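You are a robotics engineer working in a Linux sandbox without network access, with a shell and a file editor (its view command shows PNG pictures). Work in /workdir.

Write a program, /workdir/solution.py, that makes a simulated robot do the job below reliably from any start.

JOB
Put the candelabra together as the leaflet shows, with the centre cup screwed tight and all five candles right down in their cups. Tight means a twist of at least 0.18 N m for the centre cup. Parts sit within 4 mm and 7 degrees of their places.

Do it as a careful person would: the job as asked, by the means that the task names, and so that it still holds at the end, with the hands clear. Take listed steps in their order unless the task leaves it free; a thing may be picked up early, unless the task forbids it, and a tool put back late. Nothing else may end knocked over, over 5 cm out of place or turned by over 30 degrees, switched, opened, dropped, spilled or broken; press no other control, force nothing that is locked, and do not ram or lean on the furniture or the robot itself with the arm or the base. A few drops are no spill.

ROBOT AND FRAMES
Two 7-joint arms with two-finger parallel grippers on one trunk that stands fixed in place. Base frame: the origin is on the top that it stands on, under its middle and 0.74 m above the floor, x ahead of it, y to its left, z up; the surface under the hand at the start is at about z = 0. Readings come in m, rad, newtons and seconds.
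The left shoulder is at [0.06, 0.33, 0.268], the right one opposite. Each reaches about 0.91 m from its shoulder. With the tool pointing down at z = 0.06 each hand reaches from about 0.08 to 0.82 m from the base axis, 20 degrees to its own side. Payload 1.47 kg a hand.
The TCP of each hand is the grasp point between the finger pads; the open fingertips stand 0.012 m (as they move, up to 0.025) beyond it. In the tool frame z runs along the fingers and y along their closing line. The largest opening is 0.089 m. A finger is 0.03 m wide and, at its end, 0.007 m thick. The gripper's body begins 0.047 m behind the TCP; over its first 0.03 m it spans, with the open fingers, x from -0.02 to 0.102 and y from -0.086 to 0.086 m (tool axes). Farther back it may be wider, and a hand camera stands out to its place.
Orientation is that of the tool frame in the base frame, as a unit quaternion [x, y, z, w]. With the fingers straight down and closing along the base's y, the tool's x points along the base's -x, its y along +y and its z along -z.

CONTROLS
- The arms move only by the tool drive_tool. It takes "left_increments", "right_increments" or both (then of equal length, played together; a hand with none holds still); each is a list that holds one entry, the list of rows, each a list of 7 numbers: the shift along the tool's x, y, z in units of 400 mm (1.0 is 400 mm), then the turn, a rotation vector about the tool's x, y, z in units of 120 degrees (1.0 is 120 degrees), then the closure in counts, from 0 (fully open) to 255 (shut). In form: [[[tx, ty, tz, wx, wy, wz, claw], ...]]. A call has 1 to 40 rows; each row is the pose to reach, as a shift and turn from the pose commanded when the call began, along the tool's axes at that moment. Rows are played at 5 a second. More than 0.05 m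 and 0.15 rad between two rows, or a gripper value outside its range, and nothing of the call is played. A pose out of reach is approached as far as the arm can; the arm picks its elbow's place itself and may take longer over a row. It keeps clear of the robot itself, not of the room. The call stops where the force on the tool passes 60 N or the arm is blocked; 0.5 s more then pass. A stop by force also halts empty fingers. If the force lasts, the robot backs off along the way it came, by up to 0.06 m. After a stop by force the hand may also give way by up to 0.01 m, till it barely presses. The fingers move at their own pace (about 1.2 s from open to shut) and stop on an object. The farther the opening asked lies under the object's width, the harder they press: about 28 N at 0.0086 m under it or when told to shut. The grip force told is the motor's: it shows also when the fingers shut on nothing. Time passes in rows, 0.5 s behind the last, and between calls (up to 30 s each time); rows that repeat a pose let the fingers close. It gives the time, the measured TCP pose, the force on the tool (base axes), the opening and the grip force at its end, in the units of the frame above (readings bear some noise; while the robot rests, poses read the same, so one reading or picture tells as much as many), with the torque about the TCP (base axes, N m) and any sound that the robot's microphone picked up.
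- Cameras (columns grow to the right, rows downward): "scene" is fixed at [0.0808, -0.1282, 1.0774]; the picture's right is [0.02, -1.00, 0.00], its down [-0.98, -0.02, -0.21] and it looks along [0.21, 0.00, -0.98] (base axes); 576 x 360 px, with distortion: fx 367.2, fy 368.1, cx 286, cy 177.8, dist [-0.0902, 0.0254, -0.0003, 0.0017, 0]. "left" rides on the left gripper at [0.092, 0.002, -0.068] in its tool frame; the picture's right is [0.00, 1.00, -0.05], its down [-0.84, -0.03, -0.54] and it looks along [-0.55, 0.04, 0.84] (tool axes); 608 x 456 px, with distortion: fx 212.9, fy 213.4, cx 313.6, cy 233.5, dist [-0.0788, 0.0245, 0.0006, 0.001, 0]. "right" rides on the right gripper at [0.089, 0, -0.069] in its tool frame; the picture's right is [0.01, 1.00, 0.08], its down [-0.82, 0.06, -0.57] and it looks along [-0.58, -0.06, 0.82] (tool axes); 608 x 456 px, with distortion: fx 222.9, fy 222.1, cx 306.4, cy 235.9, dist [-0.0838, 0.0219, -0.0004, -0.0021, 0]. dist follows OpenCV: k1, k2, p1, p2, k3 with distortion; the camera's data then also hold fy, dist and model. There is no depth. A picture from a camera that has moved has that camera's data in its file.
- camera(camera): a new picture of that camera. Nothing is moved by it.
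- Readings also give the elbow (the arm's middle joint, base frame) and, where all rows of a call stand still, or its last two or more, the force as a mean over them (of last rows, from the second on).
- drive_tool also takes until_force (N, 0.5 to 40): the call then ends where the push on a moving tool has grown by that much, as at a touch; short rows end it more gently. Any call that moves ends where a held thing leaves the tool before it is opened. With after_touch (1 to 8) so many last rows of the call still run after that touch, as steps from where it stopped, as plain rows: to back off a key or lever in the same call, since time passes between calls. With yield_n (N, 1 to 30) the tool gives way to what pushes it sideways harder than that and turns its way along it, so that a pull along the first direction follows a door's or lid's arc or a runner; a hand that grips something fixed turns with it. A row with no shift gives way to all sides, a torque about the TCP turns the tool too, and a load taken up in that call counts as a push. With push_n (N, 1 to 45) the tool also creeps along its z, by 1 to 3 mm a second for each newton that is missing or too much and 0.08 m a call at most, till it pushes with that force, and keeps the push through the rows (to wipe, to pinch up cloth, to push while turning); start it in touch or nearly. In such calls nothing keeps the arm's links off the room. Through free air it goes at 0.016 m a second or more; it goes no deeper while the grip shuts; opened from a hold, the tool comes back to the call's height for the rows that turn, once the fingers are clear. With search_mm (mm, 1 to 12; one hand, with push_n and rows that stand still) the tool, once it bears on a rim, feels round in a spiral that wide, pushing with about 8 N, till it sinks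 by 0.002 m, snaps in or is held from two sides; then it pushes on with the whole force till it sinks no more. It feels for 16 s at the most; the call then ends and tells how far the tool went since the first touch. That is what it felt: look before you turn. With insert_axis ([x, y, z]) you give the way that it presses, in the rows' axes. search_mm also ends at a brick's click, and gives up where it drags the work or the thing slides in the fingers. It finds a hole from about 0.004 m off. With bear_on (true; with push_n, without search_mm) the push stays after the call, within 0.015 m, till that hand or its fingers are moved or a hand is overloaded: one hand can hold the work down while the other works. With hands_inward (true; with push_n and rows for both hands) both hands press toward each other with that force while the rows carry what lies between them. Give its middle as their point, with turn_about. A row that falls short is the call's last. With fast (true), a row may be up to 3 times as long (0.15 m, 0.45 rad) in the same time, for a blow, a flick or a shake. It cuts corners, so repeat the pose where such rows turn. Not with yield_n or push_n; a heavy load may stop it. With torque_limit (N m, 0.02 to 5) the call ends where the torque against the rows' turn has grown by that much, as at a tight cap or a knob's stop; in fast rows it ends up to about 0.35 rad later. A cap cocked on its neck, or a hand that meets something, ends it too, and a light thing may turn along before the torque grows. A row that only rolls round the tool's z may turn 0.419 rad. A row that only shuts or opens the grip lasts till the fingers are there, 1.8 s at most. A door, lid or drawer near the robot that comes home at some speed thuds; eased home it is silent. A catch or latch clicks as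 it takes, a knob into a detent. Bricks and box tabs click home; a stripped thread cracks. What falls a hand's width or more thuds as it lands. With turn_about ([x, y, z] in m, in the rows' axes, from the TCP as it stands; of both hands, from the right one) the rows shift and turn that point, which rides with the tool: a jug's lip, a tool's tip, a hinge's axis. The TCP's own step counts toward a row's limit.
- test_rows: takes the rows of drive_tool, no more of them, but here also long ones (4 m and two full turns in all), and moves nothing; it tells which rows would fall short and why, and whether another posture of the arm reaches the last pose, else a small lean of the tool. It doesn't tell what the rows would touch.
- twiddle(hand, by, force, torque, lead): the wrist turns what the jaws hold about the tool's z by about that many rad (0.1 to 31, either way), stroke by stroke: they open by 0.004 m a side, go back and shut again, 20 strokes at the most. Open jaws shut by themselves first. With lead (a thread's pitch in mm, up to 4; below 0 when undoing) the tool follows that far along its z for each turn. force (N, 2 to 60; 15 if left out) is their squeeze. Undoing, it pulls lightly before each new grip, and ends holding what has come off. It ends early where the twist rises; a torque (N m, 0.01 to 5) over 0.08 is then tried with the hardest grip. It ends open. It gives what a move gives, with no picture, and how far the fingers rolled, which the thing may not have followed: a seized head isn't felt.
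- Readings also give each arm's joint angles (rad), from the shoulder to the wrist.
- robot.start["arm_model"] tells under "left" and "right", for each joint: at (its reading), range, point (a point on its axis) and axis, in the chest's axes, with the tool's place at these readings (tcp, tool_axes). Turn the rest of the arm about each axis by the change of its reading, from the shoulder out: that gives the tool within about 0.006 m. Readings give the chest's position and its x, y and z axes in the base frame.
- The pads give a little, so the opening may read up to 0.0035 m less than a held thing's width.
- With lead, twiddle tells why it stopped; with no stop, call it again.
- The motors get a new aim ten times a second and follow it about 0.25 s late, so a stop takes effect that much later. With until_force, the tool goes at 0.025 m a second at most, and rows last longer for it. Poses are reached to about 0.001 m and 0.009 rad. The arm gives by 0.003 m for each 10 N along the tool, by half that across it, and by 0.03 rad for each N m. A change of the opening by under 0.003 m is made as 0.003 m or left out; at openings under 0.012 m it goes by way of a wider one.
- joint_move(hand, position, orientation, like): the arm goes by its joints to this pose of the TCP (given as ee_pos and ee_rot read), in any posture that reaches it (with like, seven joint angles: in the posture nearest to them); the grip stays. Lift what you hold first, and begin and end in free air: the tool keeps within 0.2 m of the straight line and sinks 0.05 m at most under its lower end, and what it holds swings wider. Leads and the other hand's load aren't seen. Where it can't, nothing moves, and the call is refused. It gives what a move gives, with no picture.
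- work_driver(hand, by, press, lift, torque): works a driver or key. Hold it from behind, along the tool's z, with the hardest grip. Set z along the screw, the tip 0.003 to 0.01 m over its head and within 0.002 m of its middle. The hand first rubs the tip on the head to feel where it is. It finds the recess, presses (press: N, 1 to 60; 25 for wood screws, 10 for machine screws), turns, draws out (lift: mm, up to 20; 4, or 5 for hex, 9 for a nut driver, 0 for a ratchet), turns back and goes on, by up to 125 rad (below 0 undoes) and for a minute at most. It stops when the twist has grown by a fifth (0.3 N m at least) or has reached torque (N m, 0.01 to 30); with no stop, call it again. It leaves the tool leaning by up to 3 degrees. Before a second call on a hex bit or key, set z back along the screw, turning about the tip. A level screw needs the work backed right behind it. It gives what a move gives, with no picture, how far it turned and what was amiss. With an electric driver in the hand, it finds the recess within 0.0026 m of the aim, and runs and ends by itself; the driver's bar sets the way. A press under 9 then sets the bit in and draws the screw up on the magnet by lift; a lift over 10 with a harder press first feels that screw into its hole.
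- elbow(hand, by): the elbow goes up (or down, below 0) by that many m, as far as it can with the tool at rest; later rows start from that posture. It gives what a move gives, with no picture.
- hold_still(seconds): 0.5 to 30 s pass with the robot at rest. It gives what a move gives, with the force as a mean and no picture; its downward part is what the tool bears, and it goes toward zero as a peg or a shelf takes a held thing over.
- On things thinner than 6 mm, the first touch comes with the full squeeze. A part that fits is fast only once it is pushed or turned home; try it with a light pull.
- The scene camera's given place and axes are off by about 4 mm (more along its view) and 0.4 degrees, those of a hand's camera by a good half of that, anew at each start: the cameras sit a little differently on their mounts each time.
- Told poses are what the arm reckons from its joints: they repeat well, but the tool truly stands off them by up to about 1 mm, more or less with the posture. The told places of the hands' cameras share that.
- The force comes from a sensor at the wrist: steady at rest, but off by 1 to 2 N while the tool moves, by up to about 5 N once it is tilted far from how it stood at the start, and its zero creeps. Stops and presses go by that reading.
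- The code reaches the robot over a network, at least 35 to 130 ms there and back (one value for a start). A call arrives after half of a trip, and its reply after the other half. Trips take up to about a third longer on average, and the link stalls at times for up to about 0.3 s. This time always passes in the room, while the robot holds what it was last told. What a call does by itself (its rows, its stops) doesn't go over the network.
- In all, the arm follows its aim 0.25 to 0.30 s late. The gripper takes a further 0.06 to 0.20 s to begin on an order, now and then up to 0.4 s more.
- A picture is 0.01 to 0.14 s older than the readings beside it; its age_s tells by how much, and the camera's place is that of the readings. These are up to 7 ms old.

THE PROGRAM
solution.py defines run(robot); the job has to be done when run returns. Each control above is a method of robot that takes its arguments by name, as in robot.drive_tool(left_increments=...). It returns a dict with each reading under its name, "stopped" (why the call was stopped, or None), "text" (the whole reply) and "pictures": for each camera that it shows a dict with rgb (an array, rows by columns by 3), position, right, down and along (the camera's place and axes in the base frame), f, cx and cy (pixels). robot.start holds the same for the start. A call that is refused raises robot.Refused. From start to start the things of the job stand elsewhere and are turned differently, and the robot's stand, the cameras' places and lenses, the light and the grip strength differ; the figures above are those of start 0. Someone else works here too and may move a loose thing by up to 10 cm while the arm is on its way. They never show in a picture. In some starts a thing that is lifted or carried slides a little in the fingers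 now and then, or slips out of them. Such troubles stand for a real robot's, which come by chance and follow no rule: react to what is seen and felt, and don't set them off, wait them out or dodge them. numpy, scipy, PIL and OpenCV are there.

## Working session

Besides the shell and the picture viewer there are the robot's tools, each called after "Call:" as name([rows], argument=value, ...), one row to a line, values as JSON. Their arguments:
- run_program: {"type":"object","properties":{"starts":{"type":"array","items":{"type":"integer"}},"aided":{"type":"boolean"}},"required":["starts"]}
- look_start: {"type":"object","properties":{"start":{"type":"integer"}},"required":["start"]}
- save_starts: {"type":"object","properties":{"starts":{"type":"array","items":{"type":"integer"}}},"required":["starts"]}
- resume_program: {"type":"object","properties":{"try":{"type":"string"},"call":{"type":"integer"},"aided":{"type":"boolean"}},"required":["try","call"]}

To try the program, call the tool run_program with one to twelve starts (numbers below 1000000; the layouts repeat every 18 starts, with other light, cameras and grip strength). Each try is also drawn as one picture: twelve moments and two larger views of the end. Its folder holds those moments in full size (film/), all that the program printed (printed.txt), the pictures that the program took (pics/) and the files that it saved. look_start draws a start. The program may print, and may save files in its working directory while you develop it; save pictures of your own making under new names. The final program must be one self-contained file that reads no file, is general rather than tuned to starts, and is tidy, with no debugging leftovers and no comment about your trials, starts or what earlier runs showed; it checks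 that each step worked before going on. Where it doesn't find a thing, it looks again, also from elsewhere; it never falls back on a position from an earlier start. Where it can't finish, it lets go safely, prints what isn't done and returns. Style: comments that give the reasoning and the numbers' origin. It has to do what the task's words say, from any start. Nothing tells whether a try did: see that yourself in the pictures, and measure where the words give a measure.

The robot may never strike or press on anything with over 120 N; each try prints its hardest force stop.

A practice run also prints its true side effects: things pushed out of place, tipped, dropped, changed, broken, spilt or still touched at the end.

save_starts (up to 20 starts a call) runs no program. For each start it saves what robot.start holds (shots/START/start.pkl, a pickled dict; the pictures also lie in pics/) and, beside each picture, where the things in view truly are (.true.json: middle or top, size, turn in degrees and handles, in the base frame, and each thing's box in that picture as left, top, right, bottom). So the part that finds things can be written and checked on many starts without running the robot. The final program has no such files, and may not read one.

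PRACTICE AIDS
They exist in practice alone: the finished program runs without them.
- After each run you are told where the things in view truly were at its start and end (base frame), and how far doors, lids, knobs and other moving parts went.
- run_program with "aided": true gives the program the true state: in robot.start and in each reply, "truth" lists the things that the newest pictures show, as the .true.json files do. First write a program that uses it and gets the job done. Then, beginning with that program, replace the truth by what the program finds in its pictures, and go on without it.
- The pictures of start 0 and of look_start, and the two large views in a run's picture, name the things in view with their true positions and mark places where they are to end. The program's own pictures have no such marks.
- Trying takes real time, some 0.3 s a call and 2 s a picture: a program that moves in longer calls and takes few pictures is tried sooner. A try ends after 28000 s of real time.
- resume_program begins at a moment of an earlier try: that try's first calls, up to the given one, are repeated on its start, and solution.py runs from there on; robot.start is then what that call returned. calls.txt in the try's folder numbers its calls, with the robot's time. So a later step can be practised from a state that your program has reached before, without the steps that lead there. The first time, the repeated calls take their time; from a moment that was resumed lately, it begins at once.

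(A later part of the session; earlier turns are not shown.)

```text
                                                                                                                                                                                                                                                                                                                                                                                                                                                                                                                                                                                                                                                                                                                                                                                                                                                                                                                                                                                                                                                                                                                                                                                                                                                                                                                                                                                                                                                                                                                                                                                                                                                                                                                                                                                                                                                                                                                                                                                                                                                                                                                                                                                                                                                                                                                                                                                                                           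                                                                                                                                                
cpu 5 calls 31 views 12

start 21: the program ran to its end; ended at 48 s after 38 calls; force stops 0; side effects: none; picture: runs/013_start21/film.png
truly, at the start (base frame, m): long branch middle [0.458, -0.06, 0.02], turned -103.0 degrees; spacer bead middle [0.384, -0.415, 0.01], turned -106.0 degrees; short branch middle [0.513, -0.501, 0.02], turned -3.0 degrees; drip pan middle [0.176, -0.284, 0.004], turned 102.0 degrees; drip pan middle [0.161, -0.067, 0.004], turned -29.0 degrees; drip pan middle [0.227, -0.104, 0.004], turned -137.0 degrees; drip pan middle [0.368, 0.081, 0.004], turned -125.0 degrees; red candle middle [0.23, -0.471, 0.053], turned 113.0 degrees; red candle middle [0.212, -0.528, 0.053], turned 134.0 degrees; red candle middle [0.193, -0.585, 0.053], turned 4.0 degrees; red candle middle [0.278, -0.518, 0.053], turned 59.0 degrees; red candle middle [0.26, -0.575, 0.053], turned 133.0 degrees; centre cup middle [0.268, -0.398, 0.022], turned -101.0 degrees; leaflet middle [0.608, -0.018, 0.131], turned -96.0 degrees; candelabra foot middle [0.334, -0.261, 0.08], turned -151.0 degrees; candle holder block middle [0.24, -0.537, 0.011], turned -108.0 degrees
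truly, at the end (base frame, m): long branch middle [0.458, -0.06, 0.02], turned -103.0 degrees; spacer bead middle [0.384, -0.415, 0.01], turned -106.0 degrees; short branch middle [0.513, -0.501, 0.02], turned -3.0 degrees; drip pan middle [0.176, -0.284, 0.004], turned 102.0 degrees; drip pan middle [0.161, -0.067, 0.004], turned -29.0 degrees; drip pan middle [0.227, -0.104, 0.004], turned -137.0 degrees; drip pan middle [0.368, 0.081, 0.004], turned -125.0 degrees; red candle middle [0.23, -0.471, 0.053], turned 113.0 degrees; red candle middle [0.212, -0.528, 0.053], turned 134.0 degrees; red candle middle [0.193, -0.585, 0.053], turned 4.0 degrees; red candle middle [0.278, -0.518, 0.053], turned 59.0 degrees; red candle middle [0.26, -0.575, 0.053], turned 133.0 degrees; centre cup middle [0.268, -0.398, 0.022], turned -101.0 degrees; candle holder block middle [0.24, -0.537, 0.011], turned -108.0 degrees; leaflet middle [0.608, -0.018, 0.131], turned -96.0 degrees; wadding tin middle [0.719, 0.274, 0.025], turned 84.0 degrees
                                                                                                                                                                                                                                                                                                                                                                                                                                                                                                                                                                                                                                                                                                                                                                                                                                                                                                                                                                                                                                                                                                                                                                                                                                                                                                                                                                                                   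                                                                                                                                                                                                                                                                                                                                                                                                                                                                                                                                                                                                                                                                                                                                                                                                                                                                                                                                                                                                                                                                                                                                                                        
cpu 4 calls 36 views 13

start 22: the program ran to its end; ended at 61 s after 45 calls; force stops 0; side effects: none; picture: runs/013_start22/film.png
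truly, at the start (base frame, m): long branch middle [0.546, 0.1, 0.02], turned 59.0 degrees; spacer bead middle [0.562, -0.118, 0.01], turned 119.0 degrees; short branch middle [0.322, -0.117, 0.02], turned -133.0 degrees; drip pan middle [0.519, 0.22, 0.005], turned 72.0 degrees; drip pan middle [0.279, 0.221, 0.005], turned -86.0 degrees; drip pan middle [0.667, 0.272, 0.005], turned -52.0 degrees; drip pan middle [0.548, 0.396, 0.005], turned -3.0 degrees; red candle middle [0.227, 0.103, 0.053], turned 32.0 degrees; red candle middle [0.181, 0.065, 0.053], turned -21.0 degrees; red candle middle [0.242, 0.038, 0.053], turned -19.0 degrees; red candle middle [0.196, 0.0, 0.053], turned 37.0 degrees; centre cup middle [0.29, 0.125, 0.022], turned -122.0 degrees; candelabra foot middle [0.437, 0.132, 0.08], turned -97.0 degrees; candle holder block middle [0.2, 0.042, 0.011], turned -141.0 degrees; wax taper tin middle [0.326, -0.322, 0.065], turned -156.0 degrees; leaflet middle [0.809, 0.093, 0.132], turned -142.0 degrees
truly, at the end (base frame, m): long branch middle [0.546, 0.1, 0.02], turned 59.0 degrees; spacer bead middle [0.562, -0.118, 0.01], turned 119.0 degrees; short branch middle [0.322, -0.117, 0.02], turned -133.0 degrees; drip pan middle [0.519, 0.22, 0.005], turned 72.0 degrees; drip pan middle [0.279, 0.221, 0.005], turned -86.0 degrees; drip pan middle [0.667, 0.272, 0.005], turned -52.0 degrees; drip pan middle [0.548, 0.396, 0.005], turned -3.0 degrees; red candle middle [0.227, 0.103, 0.053], turned 32.0 degrees; red candle middle [0.181, 0.065, 0.053], turned -21.0 degrees; red candle middle [0.135, 0.027, 0.053], turned 121.0 degrees; red candle middle [0.242, 0.038, 0.053], turned -19.0 degrees; red candle middle [0.196, 0.0, 0.053],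 turned 37.0 degrees; centre cup middle [0.29, 0.125, 0.022], turned -122.0 degrees; silver polish tin middle [0.184, -0.47, 0.05], turned -101.0 degrees; wax taper tin middle [0.326, -0.322, 0.065], turned -156.0 degrees
                                                                                                                                                                                                                                                                                                                                                                                                                                                                                                                                                                                                                                                                                                                                                                                                                                                                                                                                                                                                                                                                                                                                                                                                                                                                                                                                                                                                                                                                                                                                                                                                                                                                                                                                                                                                                                                                                                                                                                                                                                                                                                                                                                                                                                                                  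                                                                                                                                                                                                                                                                                                         
cpu 4 calls 45 views 18

start 23: the program ran to its end; ended at 53 s after 37 calls; force stops 0; side effects: none; picture: runs/013_start23/film.png
truly, at the start (base frame, m): long branch middle [0.599, 0.157, 0.015], turned 44.0 degrees; spacer bead middle [0.385, 0.225, 0.005], turned 91.0 degrees; short branch middle [0.403, -0.141, 0.015], turned 67.0 degrees; drip pan middle [0.204, 0.233, -0.001], turned -156.0 degrees; drip pan middle [0.433, 0.049, -0.001], turned 130.0 degrees; drip pan middle [0.474, 0.256, -0.001], turned -135.0 degrees; drip pan middle [0.455, 0.165, -0.001], turned 88.0 degrees; red candle middle [0.198, -0.054, 0.048], turned -37.0 degrees; red candle middle [0.161, -0.101, 0.048], turned -159.0 degrees; red candle middle [0.123, -0.148, 0.048], turned -179.0 degrees; red candle middle [0.226, -0.115, 0.048], turned 140.0 degrees; red candle middle [0.189, -0.162, 0.048], turned 6.0 degrees; centre cup middle [0.319, -0.063, 0.017], turned -112.0 degrees; candelabra foot middle [0.325, 0.072, 0.074], turned -91.0 degrees; candle holder block middle [0.184, -0.12, 0.006], turned -128.0 degrees; wax taper tin middle [0.261, -0.414, 0.06], turned -110.0 degrees
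truly, at the end (base frame, m): long branch middle [0.599, 0.157, 0.015], turned 44.0 degrees; spacer bead middle [0.385, 0.225, 0.005], turned 91.0 degrees; short branch middle [0.403, -0.141, 0.015], turned 67.0 degrees; drip pan middle [0.204, 0.233, -0.001], turned -156.0 degrees; drip pan middle [0.433, 0.049, -0.001], turned 130.0 degrees; drip pan middle [0.474, 0.256, -0.001], turned -135.0 degrees; drip pan middle [0.455, 0.165, -0.001], turned 88.0 degrees; red candle middle [0.198, -0.054, 0.048], turned -37.0 degrees; red candle middle [0.161, -0.101, 0.048], turned -159.0 degrees; red candle middle [0.123, -0.148, 0.048], turned -179.0 degrees; red candle middle [0.226, -0.115, 0.048], turned 140.0 degrees; red candle middle [0.189, -0.162, 0.048], turned 6.0 degrees; centre cup middle [0.319, -0.063, 0.017], turned -112.0 degrees; wax taper tin middle [0.261, -0.414, 0.06], turned -110.0 degrees; silver polish tin middle [0.241, -0.525, 0.045], turned -162.0 degrees
                                                                                                                                                                                                                                                                                                                                                                                                                                                                                                                                                                                                                                                                                                                                                                                                                                                                                                                                                                                                                                                                                                                                                                                                                                                                                                                                                                                                                                                          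                                                                                                                                                                                                                                                                                                                                                                                                                                                                                                                                                                                                                                                                                                                                                                                                                                                                                                                                                                                                                                                                                                                 
cpu 4 calls 37 views 17

start 24: the program ran to its end; ended at 70 s after 41 calls; force stops 0; side effects: none; picture: runs/013_start24/film.png
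truly, at the start (base frame, m): long branch middle [0.67, 0.14, 0.012], turned -133.0 degrees; spacer bead middle [0.558, 0.243, 0.002], turned -90.0 degrees; short branch middle [0.363, -0.254, 0.012], turned 103.0 degrees; drip pan middle [0.405, 0.291, -0.003], turned 85.0 degrees; drip pan middle [0.539, 0.384, -0.003], turned -92.0 degrees; drip pan middle [0.263, 0.199, -0.003], turned 70.0 degrees; drip pan middle [0.468, -0.119, -0.003], turned -167.0 degrees; red candle middle [0.198, 0.014, 0.045], turned -59.0 degrees; red candle middle [0.148, -0.018, 0.045], turned -50.0 degrees; red candle middle [0.097, -0.051, 0.045], turned 149.0 degrees; red candle middle [0.206, -0.052, 0.045], turned 152.0 degrees; red candle middle [0.155, -0.085, 0.045], turned 36.0 degrees; centre cup middle [0.218, 0.086, 0.008], turned 158.0 degrees; candelabra foot middle [0.393, 0.087, 0.072], turned -105.0 degrees; candle holder block middle [0.164, -0.043, 0.003], turned -147.0 degrees; leaflet middle [0.789, 0.048, 0.124], turned -140.0 degrees
truly, at the end (base frame, m): long branch middle [0.67, 0.14, 0.012], turned -133.0 degrees; spacer bead middle [0.558, 0.243, 0.002], turned -90.0 degrees; short branch middle [0.363, -0.254, 0.012], turned 103.0 degrees; drip pan middle [0.405, 0.291, -0.003], turned 85.0 degrees; drip pan middle [0.539, 0.384, -0.003], turned -92.0 degrees; drip pan middle [0.263, 0.199, -0.003], turned 70.0 degrees; drip pan middle [0.468, -0.119, -0.003], turned -167.0 degrees; red candle middle [0.198, 0.014, 0.045], turned -59.0 degrees; red candle middle [0.148, -0.018, 0.045], turned -50.0 degrees; red candle middle [0.097, -0.051, 0.045], turned 149.0 degrees; red candle middle [0.206, -0.052, 0.045], turned 152.0 degrees; red candle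 middle [0.155, -0.085, 0.045], turned 36.0 degrees; centre cup middle [0.218, 0.086, 0.008], turned 158.0 degrees; silver polish tin middle [0.209, -0.455, 0.042], turned 171.0 degrees; wax taper tin middle [0.332, -0.41, 0.057], turned -104.0 degrees
                                                                                                                                                                                                                                                                                                                                                                                                                                                                                                                                                                                                                                                                                                                                                                                                                                                                                                                                                                                                                                                                                                                                                                                                                                                                                                                                                                                                                                                                                                                                                                                                                                                                                                                                                                                                                                                                                                                                                                                                                                                                                                                                                                                                                                   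                                                                                                                                                                                                                                                                                                                                        
cpu 4 calls 41 views 17

start 25: the program ran to its end; ended at 40 s after 33 calls; force stops 0; side effects: none; picture: runs/013_start25/film.png
truly, at the start (base frame, m): long branch middle [0.473, 0.219, 0.016], turned -132.0 degrees; spacer bead middle [0.538, 0.377, 0.006], turned 32.0 degrees; short branch middle [0.258, -0.051, 0.016], turned 71.0 degrees; drip pan middle [0.453, 0.031, 0.0], turned 152.0 degrees; drip pan middle [0.255, 0.501, 0.0], turned 136.0 degrees; drip pan middle [0.447, 0.338, 0.0], turned -128.0 degrees; drip pan middle [0.365, 0.281, 0.0], turned -56.0 degrees; red candle middle [0.102, 0.203, 0.049], turned -133.0 degrees; red candle middle [0.069, 0.153, 0.049], turned -131.0 degrees; red candle middle [0.037, 0.102, 0.049], turned 179.0 degrees; red candle middle [0.136, 0.145, 0.049], turned -178.0 degrees; red candle middle [0.104, 0.095, 0.049], turned 79.0 degrees; centre cup middle [0.243, 0.265, 0.018], turned -94.0 degrees; candelabra foot middle [0.298, 0.182, 0.076], turned -162.0 degrees; candle holder block middle [0.095, 0.136, 0.007], turned -123.0 degrees; leaflet middle [0.702, 0.256, 0.128], turned -128.0 degrees
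truly, at the end (base frame, m): long branch middle [0.473, 0.219, 0.016], turned -132.0 degrees; spacer bead middle [0.538, 0.377, 0.006], turned 32.0 degrees; short branch middle [0.258, -0.051, 0.016], turned 71.0 degrees; drip pan middle [0.453, 0.031, 0.0], turned 152.0 degrees; drip pan middle [0.255, 0.501, 0.0], turned 136.0 degrees; drip pan middle [0.447, 0.338, 0.0], turned -128.0 degrees; drip pan middle [0.365, 0.281, 0.0], turned -56.0 degrees; red candle middle [0.102, 0.203, 0.049], turned -133.0 degrees; red candle middle [0.069, 0.153, 0.049], turned -131.0 degrees; red candle middle [0.037, 0.102, 0.049], turned 179.0 degrees; red candle middle [0.136, 0.145, 0.049], turned -178.0 degrees; red candle middle [0.104, 0.095, 0.049], turned 79.0 degrees; centre cup middle [0.243, 0.265, 0.018], turned -94.0 degrees; candelabra foot middle [0.298, 0.182, 0.076], turned -162.0 degrees; candle holder block middle [0.095, 0.136, 0.007], turned -123.0 degrees
                                                                                                                                                                                                                                                                                                                                                                                                                                                                                                                                                                                                                                                                                                                                                                                                                                                                                                                                                                                                                                                                                                                                                                                                                                                                                                                                                                                                                                                                      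                                                                                                                                                                                                                                                                                                                                                                                                                                                                                                                                                                                                                                                                                                                                                                                                                                                                                                                                                                                                                                                                                                     
cpu 3 calls 28 views 11

start 26: the program ran to its end; ended at 61 s after 41 calls; force stops 0; side effects: none; picture: runs/013_start26/film.png
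truly, at the start (base frame, m): long branch middle [0.477, 0.19, 0.016], turned -95.0 degrees; spacer bead middle [0.077, -0.06, 0.006], turned 62.0 degrees; short branch middle [0.571, -0.275, 0.016], turned 130.0 degrees; drip pan middle [0.188, -0.052, 0.001], turned 19.0 degrees; drip pan middle [0.358, -0.038, 0.001], turned -116.0 degrees; drip pan middle [0.607, -0.137, 0.001], turned -104.0 degrees; drip pan middle [0.358, 0.117, 0.001], turned -112.0 degrees; red candle middle [0.253, -0.29, 0.049], turned 27.0 degrees; red candle middle [0.226, -0.344, 0.049], turned 67.0 degrees; red candle middle [0.199, -0.398, 0.049], turned -75.0 degrees; red candle middle [0.293, -0.344, 0.049], turned -72.0 degrees; red candle middle [0.266, -0.398, 0.049], turned -26.0 degrees; centre cup middle [0.433, -0.279, 0.012], turned 59.0 degrees; candelabra foot middle [0.387, -0.156, 0.076], turned -135.0 degrees; candle holder block middle [0.253, -0.357, 0.007], turned -117.0 degrees; leaflet middle [0.666, 0.158, 0.128], turned -84.0 degrees
truly, at the end (base frame, m): long branch middle [0.477, 0.19, 0.016], turned -95.0 degrees; spacer bead middle [0.077, -0.06, 0.006], turned 62.0 degrees; short branch middle [0.571, -0.275, 0.016], turned 130.0 degrees; drip pan middle [0.188, -0.052, 0.001], turned 19.0 degrees; drip pan middle [0.358, -0.038, 0.001], turned -116.0 degrees; drip pan middle [0.607, -0.137, 0.001], turned -104.0 degrees; drip pan middle [0.358, 0.117, 0.001], turned -112.0 degrees; red candle middle [0.253, -0.29, 0.049], turned 27.0 degrees; red candle middle [0.226, -0.344, 0.049], turned 67.0 degrees; red candle middle [0.199, -0.398, 0.049], turned -75.0 degrees; red candle middle [0.293, -0.344, 0.049], turned -72.0 degrees; red candle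 middle [0.266, -0.398, 0.049], turned -26.0 degrees; centre cup middle [0.433, -0.279, 0.012], turned 59.0 degrees; wadding tin middle [0.667, 0.443, 0.021], turned -84.0 degrees; leaflet middle [0.666, 0.158, 0.128], turned -84.0 degrees; candle holder block middle [0.253, -0.357, 0.007], turned -117.0 degrees
                                                                                                                                                                                                                                                                                                                                                                                                                                                                                                                                                                                                                                                                                                                                                                                                                                                                                                                                                                                                                                                                                                                                                                                                                                                                                                                                                                                                                                                                                                                                                                                                                                                                                                                                                                                                                                                                                                                                                                                                                                                                                                                                                                      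                                                                                                                                                                                                                                                                                                                                                                                                     
cpu 5 calls 41 views 18
```

```bash
cd /workdir && ls . src dev runs && wc -l src/* dev/* && cat src/p1_shapes.py
```

```text
.:
dev
pics
runs
shots
solution.py
src
start0
view

dev:
base0.py
cal1.py
cal2.py
fix5.npy
lib.py
log.py
pr.sh
util.py

runs:
002_start1
003_start0
004_start5
005_start5
006_start5
007_start5
009_start0
009_start5
010_start0
011_start5
012_start5
013_start18
013_start19
013_start20
013_start21
013_start22
013_start23
013_start24
013_start25
013_start26

src:
p1_shapes.py
p2_edges.py
p3_room.py
  209 src/p1_shapes.py
  221 src/p2_edges.py
  339 src/p3_room.py
   95 dev/base0.py
   11 dev/cal1.py
   49 dev/cal2.py
    1 dev/fix5.npy
   44 dev/lib.py
   52 dev/log.py
    2 dev/pr.sh
   29 dev/util.py
 1052 total
"""Assemble the candelabra with two arms and their hand cameras."""
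import itertools
from functools import cached_property

import cv2
import numpy as np
from scipy import ndimage
from scipy.spatial import ConvexHull, cKDTree
from scipy.spatial.transform import Rotation

MM = 0.001
DEG = np.pi / 180
X, Y, Z = np.eye(3)
inv = np.linalg.inv


# ---------------------------------------------------------------------------
# Poses: 4 x 4 matrices, or stacks of them
# ---------------------------------------------------------------------------

def norm(v):
    return np.linalg.norm(v, axis=-1)


def unit(v):
    return v / (norm(v)[..., None] + 1e-12)


def wrap(angle, period=2 * np.pi):
    return (angle + period / 2) % period - period / 2


def heading(v):
    return np.arctan2(v[..., 1], v[..., 0])


def shift(v):
    v = np.asarray(v, float)
    pose = np.tile(np.eye(4), v.shape[:-1] + (1, 1))
    pose[..., :3, 3] = v
    return pose


def turn(axis, angle=1.0):
    vector = np.asarray(angle, float)[..., None] * axis
    pose = shift(0 * vector)
    pose[..., :3, :3] = Rotation.from_rotvec(vector.reshape(-1, 3)).as_matrix().reshape(vector.shape + (3,))
    return pose


def place(pose):
    return pose[..., :3, 3]


def rotvec(pose):
    return Rotation.from_matrix(pose[..., :3, :3]).as_rotvec()


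def carry(pose, points):
    """Points given in the frame of a pose, seen from outside."""
    return points @ np.swapaxes(pose[..., :3, :3], -1, -2) + (place(pose)[:, None] if pose.ndim == 3 else place(pose))


def about(point, motion):
    """The motion with its turn made about this point."""
    return shift(point) @ motion @ shift(-point)


def lattice(*axes):
    return np.stack(np.meshgrid(*axes, indexing="ij"), -1).reshape(-1, len(axes))


def span(reach, step):
    """Steps to both sides of zero."""
    count = round(reach / step)
    return np.arange(-count, count + 1) * step


# ---------------------------------------------------------------------------
# Shapes of the parts, in mm. A body is a pair: its edge elements (point,
# tangent, the normals of the two faces that meet there) and a test for inside.
# ---------------------------------------------------------------------------

PITCH = 1.5  # mm between edge elements, some 3 px at working distance
FACETS = 48  # such a polygon lies within 0.2 % of its circle


def stations(a, b):
    count = max(1, round(norm(b - a) / PITCH))
    return a + (b - a) * (np.arange(count)[:, None] + 0.5) / count


def elements(*columns):
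    return np.stack(np.broadcast_arrays(*columns), -2).reshape(-1, 4, 3)


def spun(vectors, axis, count, phase=0.0):
    """Copies of the vectors, evenly spread round the axis."""
    return carry(turn(axis, (np.arange(count) + phase) * 2 * np.pi / count), np.atleast_2d(vectors))


def sleeve(points, tangent, normal, axis):
    """Lengthwise elements of a round face; the two that the view grazes form its outline."""
    return elements(spun(points, axis, FACETS), spun(tangent, axis, FACETS),
                    spun(normal, axis, FACETS, -0.5), spun(normal, axis, FACETS, 0.5))


def turned(profile, x=0.0):
    """A body of revolution about the upright through x. Its (radius, height) corners run up the outside."""
    corners = np.array([(r, 0, z) for r, z in profile], float)
    following = np.roll(corners, -1, 0)
    normals = np.cross(Y, unit(following - corners))
    edges = []
    for a, b, before, after in zip(corners, following, np.roll(normals, 1, 0), normals):
        if a[0] > 0:
            edges.append(elements(*(spun(v, Z, round(2 * np.pi * a[0] / PITCH)) for v in (a, Y, before, after))))
        if a[0] + b[0] > 0 and abs(b[2] - a[2]) > PITCH:
            edges.append(sleeve(stations(a, b), unit(b - a), after, Z))
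    edges = np.concatenate(edges)
    edges[:, 0, 0] += x
    section = np.zeros((2000, 3000), np.uint8)  # at 0.1 mm
    cv2.fillPoly(section, [np.round(np.array(profile) * 10).astype(np.int32)], 1)
    return edges, lambda px, py, pz: section[(pz * 10).astype(int), (np.hypot(px - x, py) * 10).astype(int)] > 0


def tube(path, radius):
    """A round rod along (x, z) corners."""
    corners = np.array([(x, 0, z) for x, z in path], float)
    edges, core = [], []
    for a, b in zip(corners, corners[1:]):
        core.append(stations(a, b))
        edges.append(sleeve(core[-1] - a + radius * Y, unit(b - a), Y, unit(b - a)))
        edges[-1][:, 0] += a
    core = cKDTree(np.concatenate(core)[:, ::2])
    return np.concatenate(edges), lambda px, py, pz: (
        np.hypot(core.query(np.stack(np.broadcast_arrays(px, pz), -1))[0], py) < radius)


def square(side, bottom, top, hole=False):
    """A square post, or a square hole, round the z axis."""
    edges, sign = [], -1 if hole else 1
    for out, along in ((X, Y), (Y, -X), (-X, -Y), (-Y, X)):
        a, b = (out - along) * side / 2, (out + along) * side / 2
        edges += [elements(stations(a + top * Z, b + top * Z), along, Z, sign * out),
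                  elements(stations(a + bottom * Z, b + bottom * Z), along, sign * Z, sign * out),
                  elements(stations(b + bottom * Z, b + top * Z), Z, sign * out, sign * along)]
    return np.concatenate(edges), lambda px, py, pz: (
        (np.maximum(abs(px), abs(py)) < side / 2) & (pz > bottom) & (pz < top))


class Shape:
    """A part's form in metres, with its origin in the middle of its underside and z up."""

    def __init__(self, name, colour, bodies, hole=None):
        self.name, self.colour = name, colour
        edges = np.concatenate([body[0] for body in bodies + [hole] if body])
        low, high = np.floor(edges[:, 0].min(0)), np.ceil(edges[:, 0].max(0))
        cells = np.ix_(*(np.arange(a, b) + 0.5 for a, b in zip(low, high)))
        solid = np.any([inside(*cells) for _, inside in bodies], axis=0)
        self.solid = np.pad(solid & ~hole[1](*cells) if hole else solid, 1)
        self.low, self.high = low * MM, high * MM
        self.middle = (self.low + self.high) / 2
        self.points, self.tangents, self.normals = edges[:, 0] * MM, edges[:, 1], edges[:, 2:]
        self.crease = (edges[:, 2] * edges[:, 3]).sum(1) < np.cos(35 * DEG)
        skin = np.argwhere(self.solid & ~ndimage.binary_erosion(self.solid))
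        self.cloud = (skin[np.unique(skin // 5, axis=0, return_index=True)[1]] - 0.5) * MM + self.low

    def blocks(self, points, eye):
        """Which sight lines from the points to the eye pass through the part (all in its own frame)."""
        enter, leave = cross_box(points, eye, self.low, self.high)
        hit = enter < leave
        steps = enter[hit, None] + (leave - enter)[hit, None] * np.linspace(0, 1, round(self.high[2] / (1.5 * MM)) + 20)
        probes = points[hit, None] + steps[..., None] * (eye - points[hit])[:, None]
        cells = ((probes - self.low) / MM + 1).astype(int)
        hit[hit] = self.solid[cells[..., 0], cells[..., 1], cells[..., 2]].any(1)
        return hit


def cross_box(points, eye, low, high):
    """Shares of the way from each point to the eye at which it enters and leaves a box."""
    a, b = (low - points) / (eye - points + 1e-12), (high - points) / (eye - points + 1e-12)
    return np.minimum(a, b).max(-1).clip(0, None), np.maximum(a, b).min(-1).clip(None, 1)


# The profiles were traced from close side views of the parts, rectified to scale.
SOCKET = [(0, 0), (15, 0), (15, 1.5), (9, 7), (9, 11), (19, 16), (19, 18), (14.4, 18), (14.4, 41), (13.4, 42),
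          (12, 42), (11, 41), (11, 22), (0, 22)]


def branch(name, arm):
    """A hub with a square hole and a candle socket on each side, arm mm from its middle."""
    bend = [(15, 8), (0.28 * arm, 8), (0.43 * arm, 23), (0.51 * arm, 25), (0.59 * arm, 23), (0.74 * arm, 8), (arm - 9, 8)]
    bodies = [turned([(0, 0), (16, 0), (16, 16), (0, 16)])]
    for side in (-1, 1):
        bodies += [turned(SOCKET, side * arm), tube([(side * x, z) for x, z in bend], 4.5)]
    return Shape(name, "silver", bodies, square(12.6, 0, 16, hole=True))


LONG, SHORT = branch("long branch", 115), branch("short branch", 85)
FOOT = Shape("foot", "silver", [
    turned([(0, 0), (60, 0), (60, 5), (47, 14), (19, 27), (11, 40), (16, 46), (10, 56), (12, 72), (9, 86), (16, 90),
            (16, 95), (0, 95)]),
    square(12, 95, 148.5), turned([(0, 148), (4, 148), (4, 161), (0, 161)])])
BEAD = Shape("bead", "gold", [turned([(9.5, 0), (13, 0), (16.3, 3), (17.9, 7), (18.5, 11), (17.9, 15), (16.3, 19), (13, 22), (9.5, 22)])])
CUP = Shape("centre cup", "silver", [turned([
    (4, 0), (13, 0), (13, 17), (17, 19), (17, 23), (14.4, 24), (14.4, 45), (13.4, 46), (12, 46), (11, 45), (11, 26),
    (0, 26), (0, 16), (4, 16)])])
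PAN = Shape("drip pan", "gold", [turned([(14.85, 0), (22, 0), (28, 5.5), (28, 10.7), (25, 10.7), (21.8, 3.7), (14.85, 3.7)])])
CANDLE = Shape("candle", "red", [turned([(0, 0), (10.5, 0), (10.5, 88), (2, 100), (0, 100)])])
```

```bash
cd /workdir && cat src/p2_edges.py
```

```text
# ---------------------------------------------------------------------------
# The hand, as boxes in the tool frame
# ---------------------------------------------------------------------------

WIDEST = 0.0888


def fingertip(opening):
    """How far the fingertips stand beyond the TCP: they swing on 55 mm links."""
    return np.sqrt(0.055 ** 2 - (opening / 2 - 0.009) ** 2) - 0.0297


def hand_boxes(opening):
    """Low and high corners; the first six boxes are the fingers."""
    half, tip = opening / 2, fingertip(opening)
    finger = np.array([[(-0.016, half, tip - 0.036), (0.016, half + 0.012, tip)],
                       [(-0.016, half - 0.003, tip - 0.05), (0.016, half + 0.024, tip - 0.036)],
                       [(-0.016, half - 0.003, -0.09), (0.016, half + 0.04, tip - 0.05)]])
    body = [[(-0.029, -0.052, -0.15), (0.029, 0.052, -0.047)],
            [(-0.04, -0.045, -0.29), (0.04, 0.045, -0.14)],  # wrist
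            [(0.07, -0.016, -0.1), (0.112, 0.016, -0.06)],  # camera
            [(0.03, -0.006, -0.13), (0.08, 0.006, -0.085)],  # its bracket
            [(-0.055, -0.016, -0.12), (-0.03, 0.016, -0.084)]]  # the box on the hand's back
    return np.concatenate([finger, np.sort(finger * (1, -1, 1), axis=1), body])


# ---------------------------------------------------------------------------
# Pictures, and fitting the shapes to their edges. Polished metal takes any
# colour from its surroundings, so places are measured by edges alone.
# ---------------------------------------------------------------------------

class Thing:
    def __init__(self, shape, pose):
        self.shape, self.pose = shape, pose

    @property
    def middle(self):
        return carry(self.pose, self.shape.middle)

    @property
    def cloud(self):
        return carry(self.pose, self.shape.cloud)


class Mount:
    """How a camera truly sits against its told pose."""

    def __init__(self):
        self.error = np.eye(4)


def sample(image, pixels):
    flat = pixels.reshape(-1, pixels.shape[-2], 2).astype(np.float32)
    return cv2.remap(image, flat, None, cv2.INTER_LINEAR).reshape(pixels.shape[:-1] + image.shape[2:])


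class View:
    def __init__(self, picture, mount, tool=None, opening=WIDEST):
        self.rgb = np.ascontiguousarray(picture["rgb"], np.uint8)
        self.mount, self.tool, self.opening = mount, tool, opening
        self.told = shift(picture["position"])
        axes = np.transpose([picture["right"], picture["down"], picture["along"]])
        self.told[:3, :3] = Rotation.from_matrix(axes).as_matrix()
        self.focal = np.array([picture["f"], picture.get("fy", picture["f"])])
        self.centre = np.array([picture["cx"], picture["cy"]])
        self.dist = np.array(picture.get("dist", np.zeros(5)), float)
        self.size = np.array(self.rgb.shape[1::-1])

    @property
    def pose(self):
        return self.told @ self.mount.error

    @property
    def eye(self):
        return place(self.pose)

    def project(self, points):
        return self.pixels(carry(inv(self.pose), points))

    def pixels(self, local):
        x, y = np.moveaxis(local[..., :2] / local[..., 2:].clip(1e-3, None), -1, 0)
        k1, k2, p1, p2, k3 = self.dist
        # Beyond the picture's corner the lens formula would fold back.
        rr = np.minimum(x * x + y * y, 1.5 * ((self.centre / self.focal) ** 2).sum())
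        bulge = 1 + rr * (k1 + rr * (k2 + rr * k3)) + 2 * (p1 * y + p2 * x).clip(-0.1, 0.1)
        return np.stack([x * bulge + p2 * rr, y * bulge + p1 * rr], -1) * self.focal + self.centre

    def slopes(self, points):
        """Pixels that each point moves for a metre along x, y and z."""
        return (self.project(points[:, None] + 1e-5 * np.eye(3)) - self.project(points)[:, None]) / 1e-5

    def frames(self, pixels, margin=4):
        return ((pixels > margin) & (pixels < self.size - 1 - margin)).all(-1)

    def behind_fingers(self, points):
        if self.tool is None:
            return np.zeros(len(points), bool)
        boxes, back = hand_boxes(self.opening)[:7, :, None], inv(self.tool)
        enter, leave = cross_box(carry(back, points), carry(back, self.eye), boxes[:, 0] - MM, boxes[:, 1] + MM)
        return (enter < leave).any(0)

    def outline(self, group, others=(), framed=True):
        """Points and tangents of those edges of a group of things that this camera can see."""
        found = []
        for thing in group:
            shape = thing.shape
            facing = (shape.normals * (carry(inv(thing.pose), self.eye) - shape.points)[:, None]).sum(-1) > 0
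            shown = (facing[:, 0] != facing[:, 1]) | (shape.crease & facing[:, 0])
            # Sight lines start a cell off the surface, else the part would hide its own edges.
            proud = shape.points[shown] + 1.2 * MM * unit(shape.normals[shown].sum(1))
            found.append((carry(thing.pose, shape.points[shown]), shape.tangents[shown] @ thing.pose[:3, :3].T,
                          carry(thing.pose, proud)))
        points, tangents, proud = map(np.concatenate, zip(*found))
        seen = self.frames(self.project(points)) & ~self.behind_fingers(points) if framed else np.ones(len(points), bool)
        for thing in {*group, *others}:
            back = inv(thing.pose)
            seen[seen] = ~thing.shape.blocks(carry(back, proud[seen]), carry(back, self.eye))
        return points[seen], tangents[seen]

    def across(self, points, tangents):
        """Unit normals of edges in the picture."""
        return unit((self.slopes(points) * tangents[..., None]).sum(1))[:, ::-1] * (1, -1)

    @cached_property
    def grain(self):
        """Per pixel the doubled angle of the edge there as a vector: of length 1 on a clear edge, 0 on cloth."""
        image = cv2.GaussianBlur(np.log(self.rgb.astype(np.float32) + 25), (0, 0), 0.7)
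        gx, gy = (cv2.Sobel(image, -1, *order, scale=1 / 8) for order in ((1, 0), (0, 1)))
        power = (gx * gx + gy * gy).sum(2)
        noise = 8 * np.median(power) + 2e-4
        return np.dstack([(gx * gx - gy * gy).sum(2), 2 * (gx * gy).sum(2)]) / (power + noise)[..., None]

    def logs(self):
        """Smoothed log colours, whose differences don't depend on the exposure."""
        return np.moveaxis(np.log(cv2.GaussianBlur(self.rgb.astype(np.float32), (0, 0), 1.2) + 4), 2, 0)

    @cached_property
    def cloth(self):
        """1 where the picture shows bare cloth: wide, smooth, and green against the rest of this picture."""
        red, green, blue = self.logs()
        smooth = norm(cv2.GaussianBlur(self.grain, (0, 0), 1)) < 0.3
        greenest = np.percentile((green - red)[smooth], 85)
        sure = smooth & (green - red > greenest - 0.05)
        # Sheen greys the cloth, hence the loose bound; a greenish wall is brighter or yellower.
        like = (smooth & (green - red > greenest / 2 - 0.1) & (green < np.median(green[sure]) + 0.6)
                & (green - blue < np.median((green - blue)[sure]) + 0.2))
        patches = ndimage.label(ndimage.binary_opening(like, np.ones((3, 3))))[0]
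        return ((np.bincount(patches.ravel())[patches] > like.size / 100) & (patches > 0)).astype(np.float32)

    def find_edges(self, pixels, normals, reach):
        """The likeliest edge within reach pixels along each normal, and its weight."""
        steps = span(reach + 1.5, 0.5)
        along = normals[:, None, ::-1] * (1, -1)
        image = cv2.GaussianBlur(self.rgb.astype(np.float32), (0, 0), 0.6)
        line = sum(sample(image, pixels[:, None] + steps[:, None] * normals[:, None] + side * along) for side in (-1, 0, 1)) / 3
        rise = norm(line[:, 2:] - line[:, :-2])
        before, here, after = rise[:, :-2], rise[:, 1:-1], rise[:, 2:]
        offsets = steps[2:-2] + 0.25 * (before - after) / np.minimum(before - 2 * here + after, -1e-6)
        contrast = here / (norm(line[:, 2:-2]) + 40)
        strength = (here >= before) * (here >= after) * contrast ** 2 / (contrast ** 2 + 0.05 ** 2)
        best = np.arange(len(pixels)), (strength * contrast ** 0.3 * np.exp(-(offsets / reach) ** 2)).argmax(1)
        return pixels + offsets[best].clip(-reach - 1, reach + 1)[:, None] * normals, strength[best]


def agreement(group, views, motions=np.eye(4)[None], others=(), blur=0.0, most=250):
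    """For each motion of the group, how well its edges lie on like edges of the pictures: 0 by chance, 1 at best."""
    total, count = np.zeros(len(motions)), np.zeros(len(motions))
    for view in views:
        points, tangents = view.outline(group, others)
        stride = len(points) // most + 1
        points, tangents = points[::stride], tangents[::stride]
        if len(points) < 10:
            continue
        moved = carry(motions, points)
        pixels = view.project(moved)
        tx, ty = np.moveaxis(unit(view.project(carry(motions, points + 1e-4 * tangents)) - pixels), -1, 0)
        grain = sample(cv2.GaussianBlur(view.grain, (0, 0), blur) if blur else view.grain, pixels)
        total += (grain[..., 0] * (ty * ty - tx * tx) - grain[..., 1] * 2 * tx * ty).sum(1)
        count += len(points)
    return total / np.maximum(count, 30)


def refine(group, views, slack, others=(), frame=None, mount=None, reaches=(4, 2.5, 1.5, 1.5)):
    """Move a group rigidly onto the pictures' edges by robust least squares.

    slack is how far it may be off: three shifts and three turns in the given frame (by default upright,
    at its middle). With a mount, that camera's error is solved for as well.
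    """
    frame = shift(group[0].middle) if frame is None else frame
    slack = np.r_[slack, np.array([3 * MM] * 3 + [0.3 * DEG] * 3) * bool(mount)] + 1e-9
    moved = np.zeros(12)
    for reach in reaches:
        rows, gaps, weights = [], [], []
        for view in views:
            points, tangents = view.outline(group, others)
            if len(points) == 0:
                continue
            pixels, normals = view.project(points), view.across(points, tangents)
            edges, weight = view.find_edges(pixels, normals, reach)
            pull = (view.slopes(points) * normals[:, None]).sum(-1)
            twists = [np.hstack([pull @ f[:3, :3], np.cross(points - place(f), pull) @ f[:3, :3]]) for f in (frame, view.pose)]
            rows.append(np.hstack([twists[0], -twists[1] * (view.mount is mount)]) * slack)
            gaps.append(((edges - pixels) * normals).sum(1))
            weights.append(weight)
        if not rows:
            return
        rows, gaps, weights = map(np.concatenate, (rows, gaps, weights))
        step = np.zeros(12)
        for scale in (0.8, 0.5, 0.35, 0.35):
            weighted = rows.T * weights / (1 + ((gaps - rows @ step) / (scale * reach)) ** 2)
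            step = np.linalg.solve(weighted @ rows + np.eye(12), weighted @ gaps - moved)
        moved += step
        step = step * slack
        motion = frame @ shift(step[:3]) @ turn(step[3:6]) @ inv(frame)
        frame = shift(carry(motion, place(frame)) - place(frame)) @ frame
        for thing in group:
            thing.pose = motion @ thing.pose
        if mount:
            mount.error = mount.error @ shift(step[6:9]) @ turn(step[9:])
```

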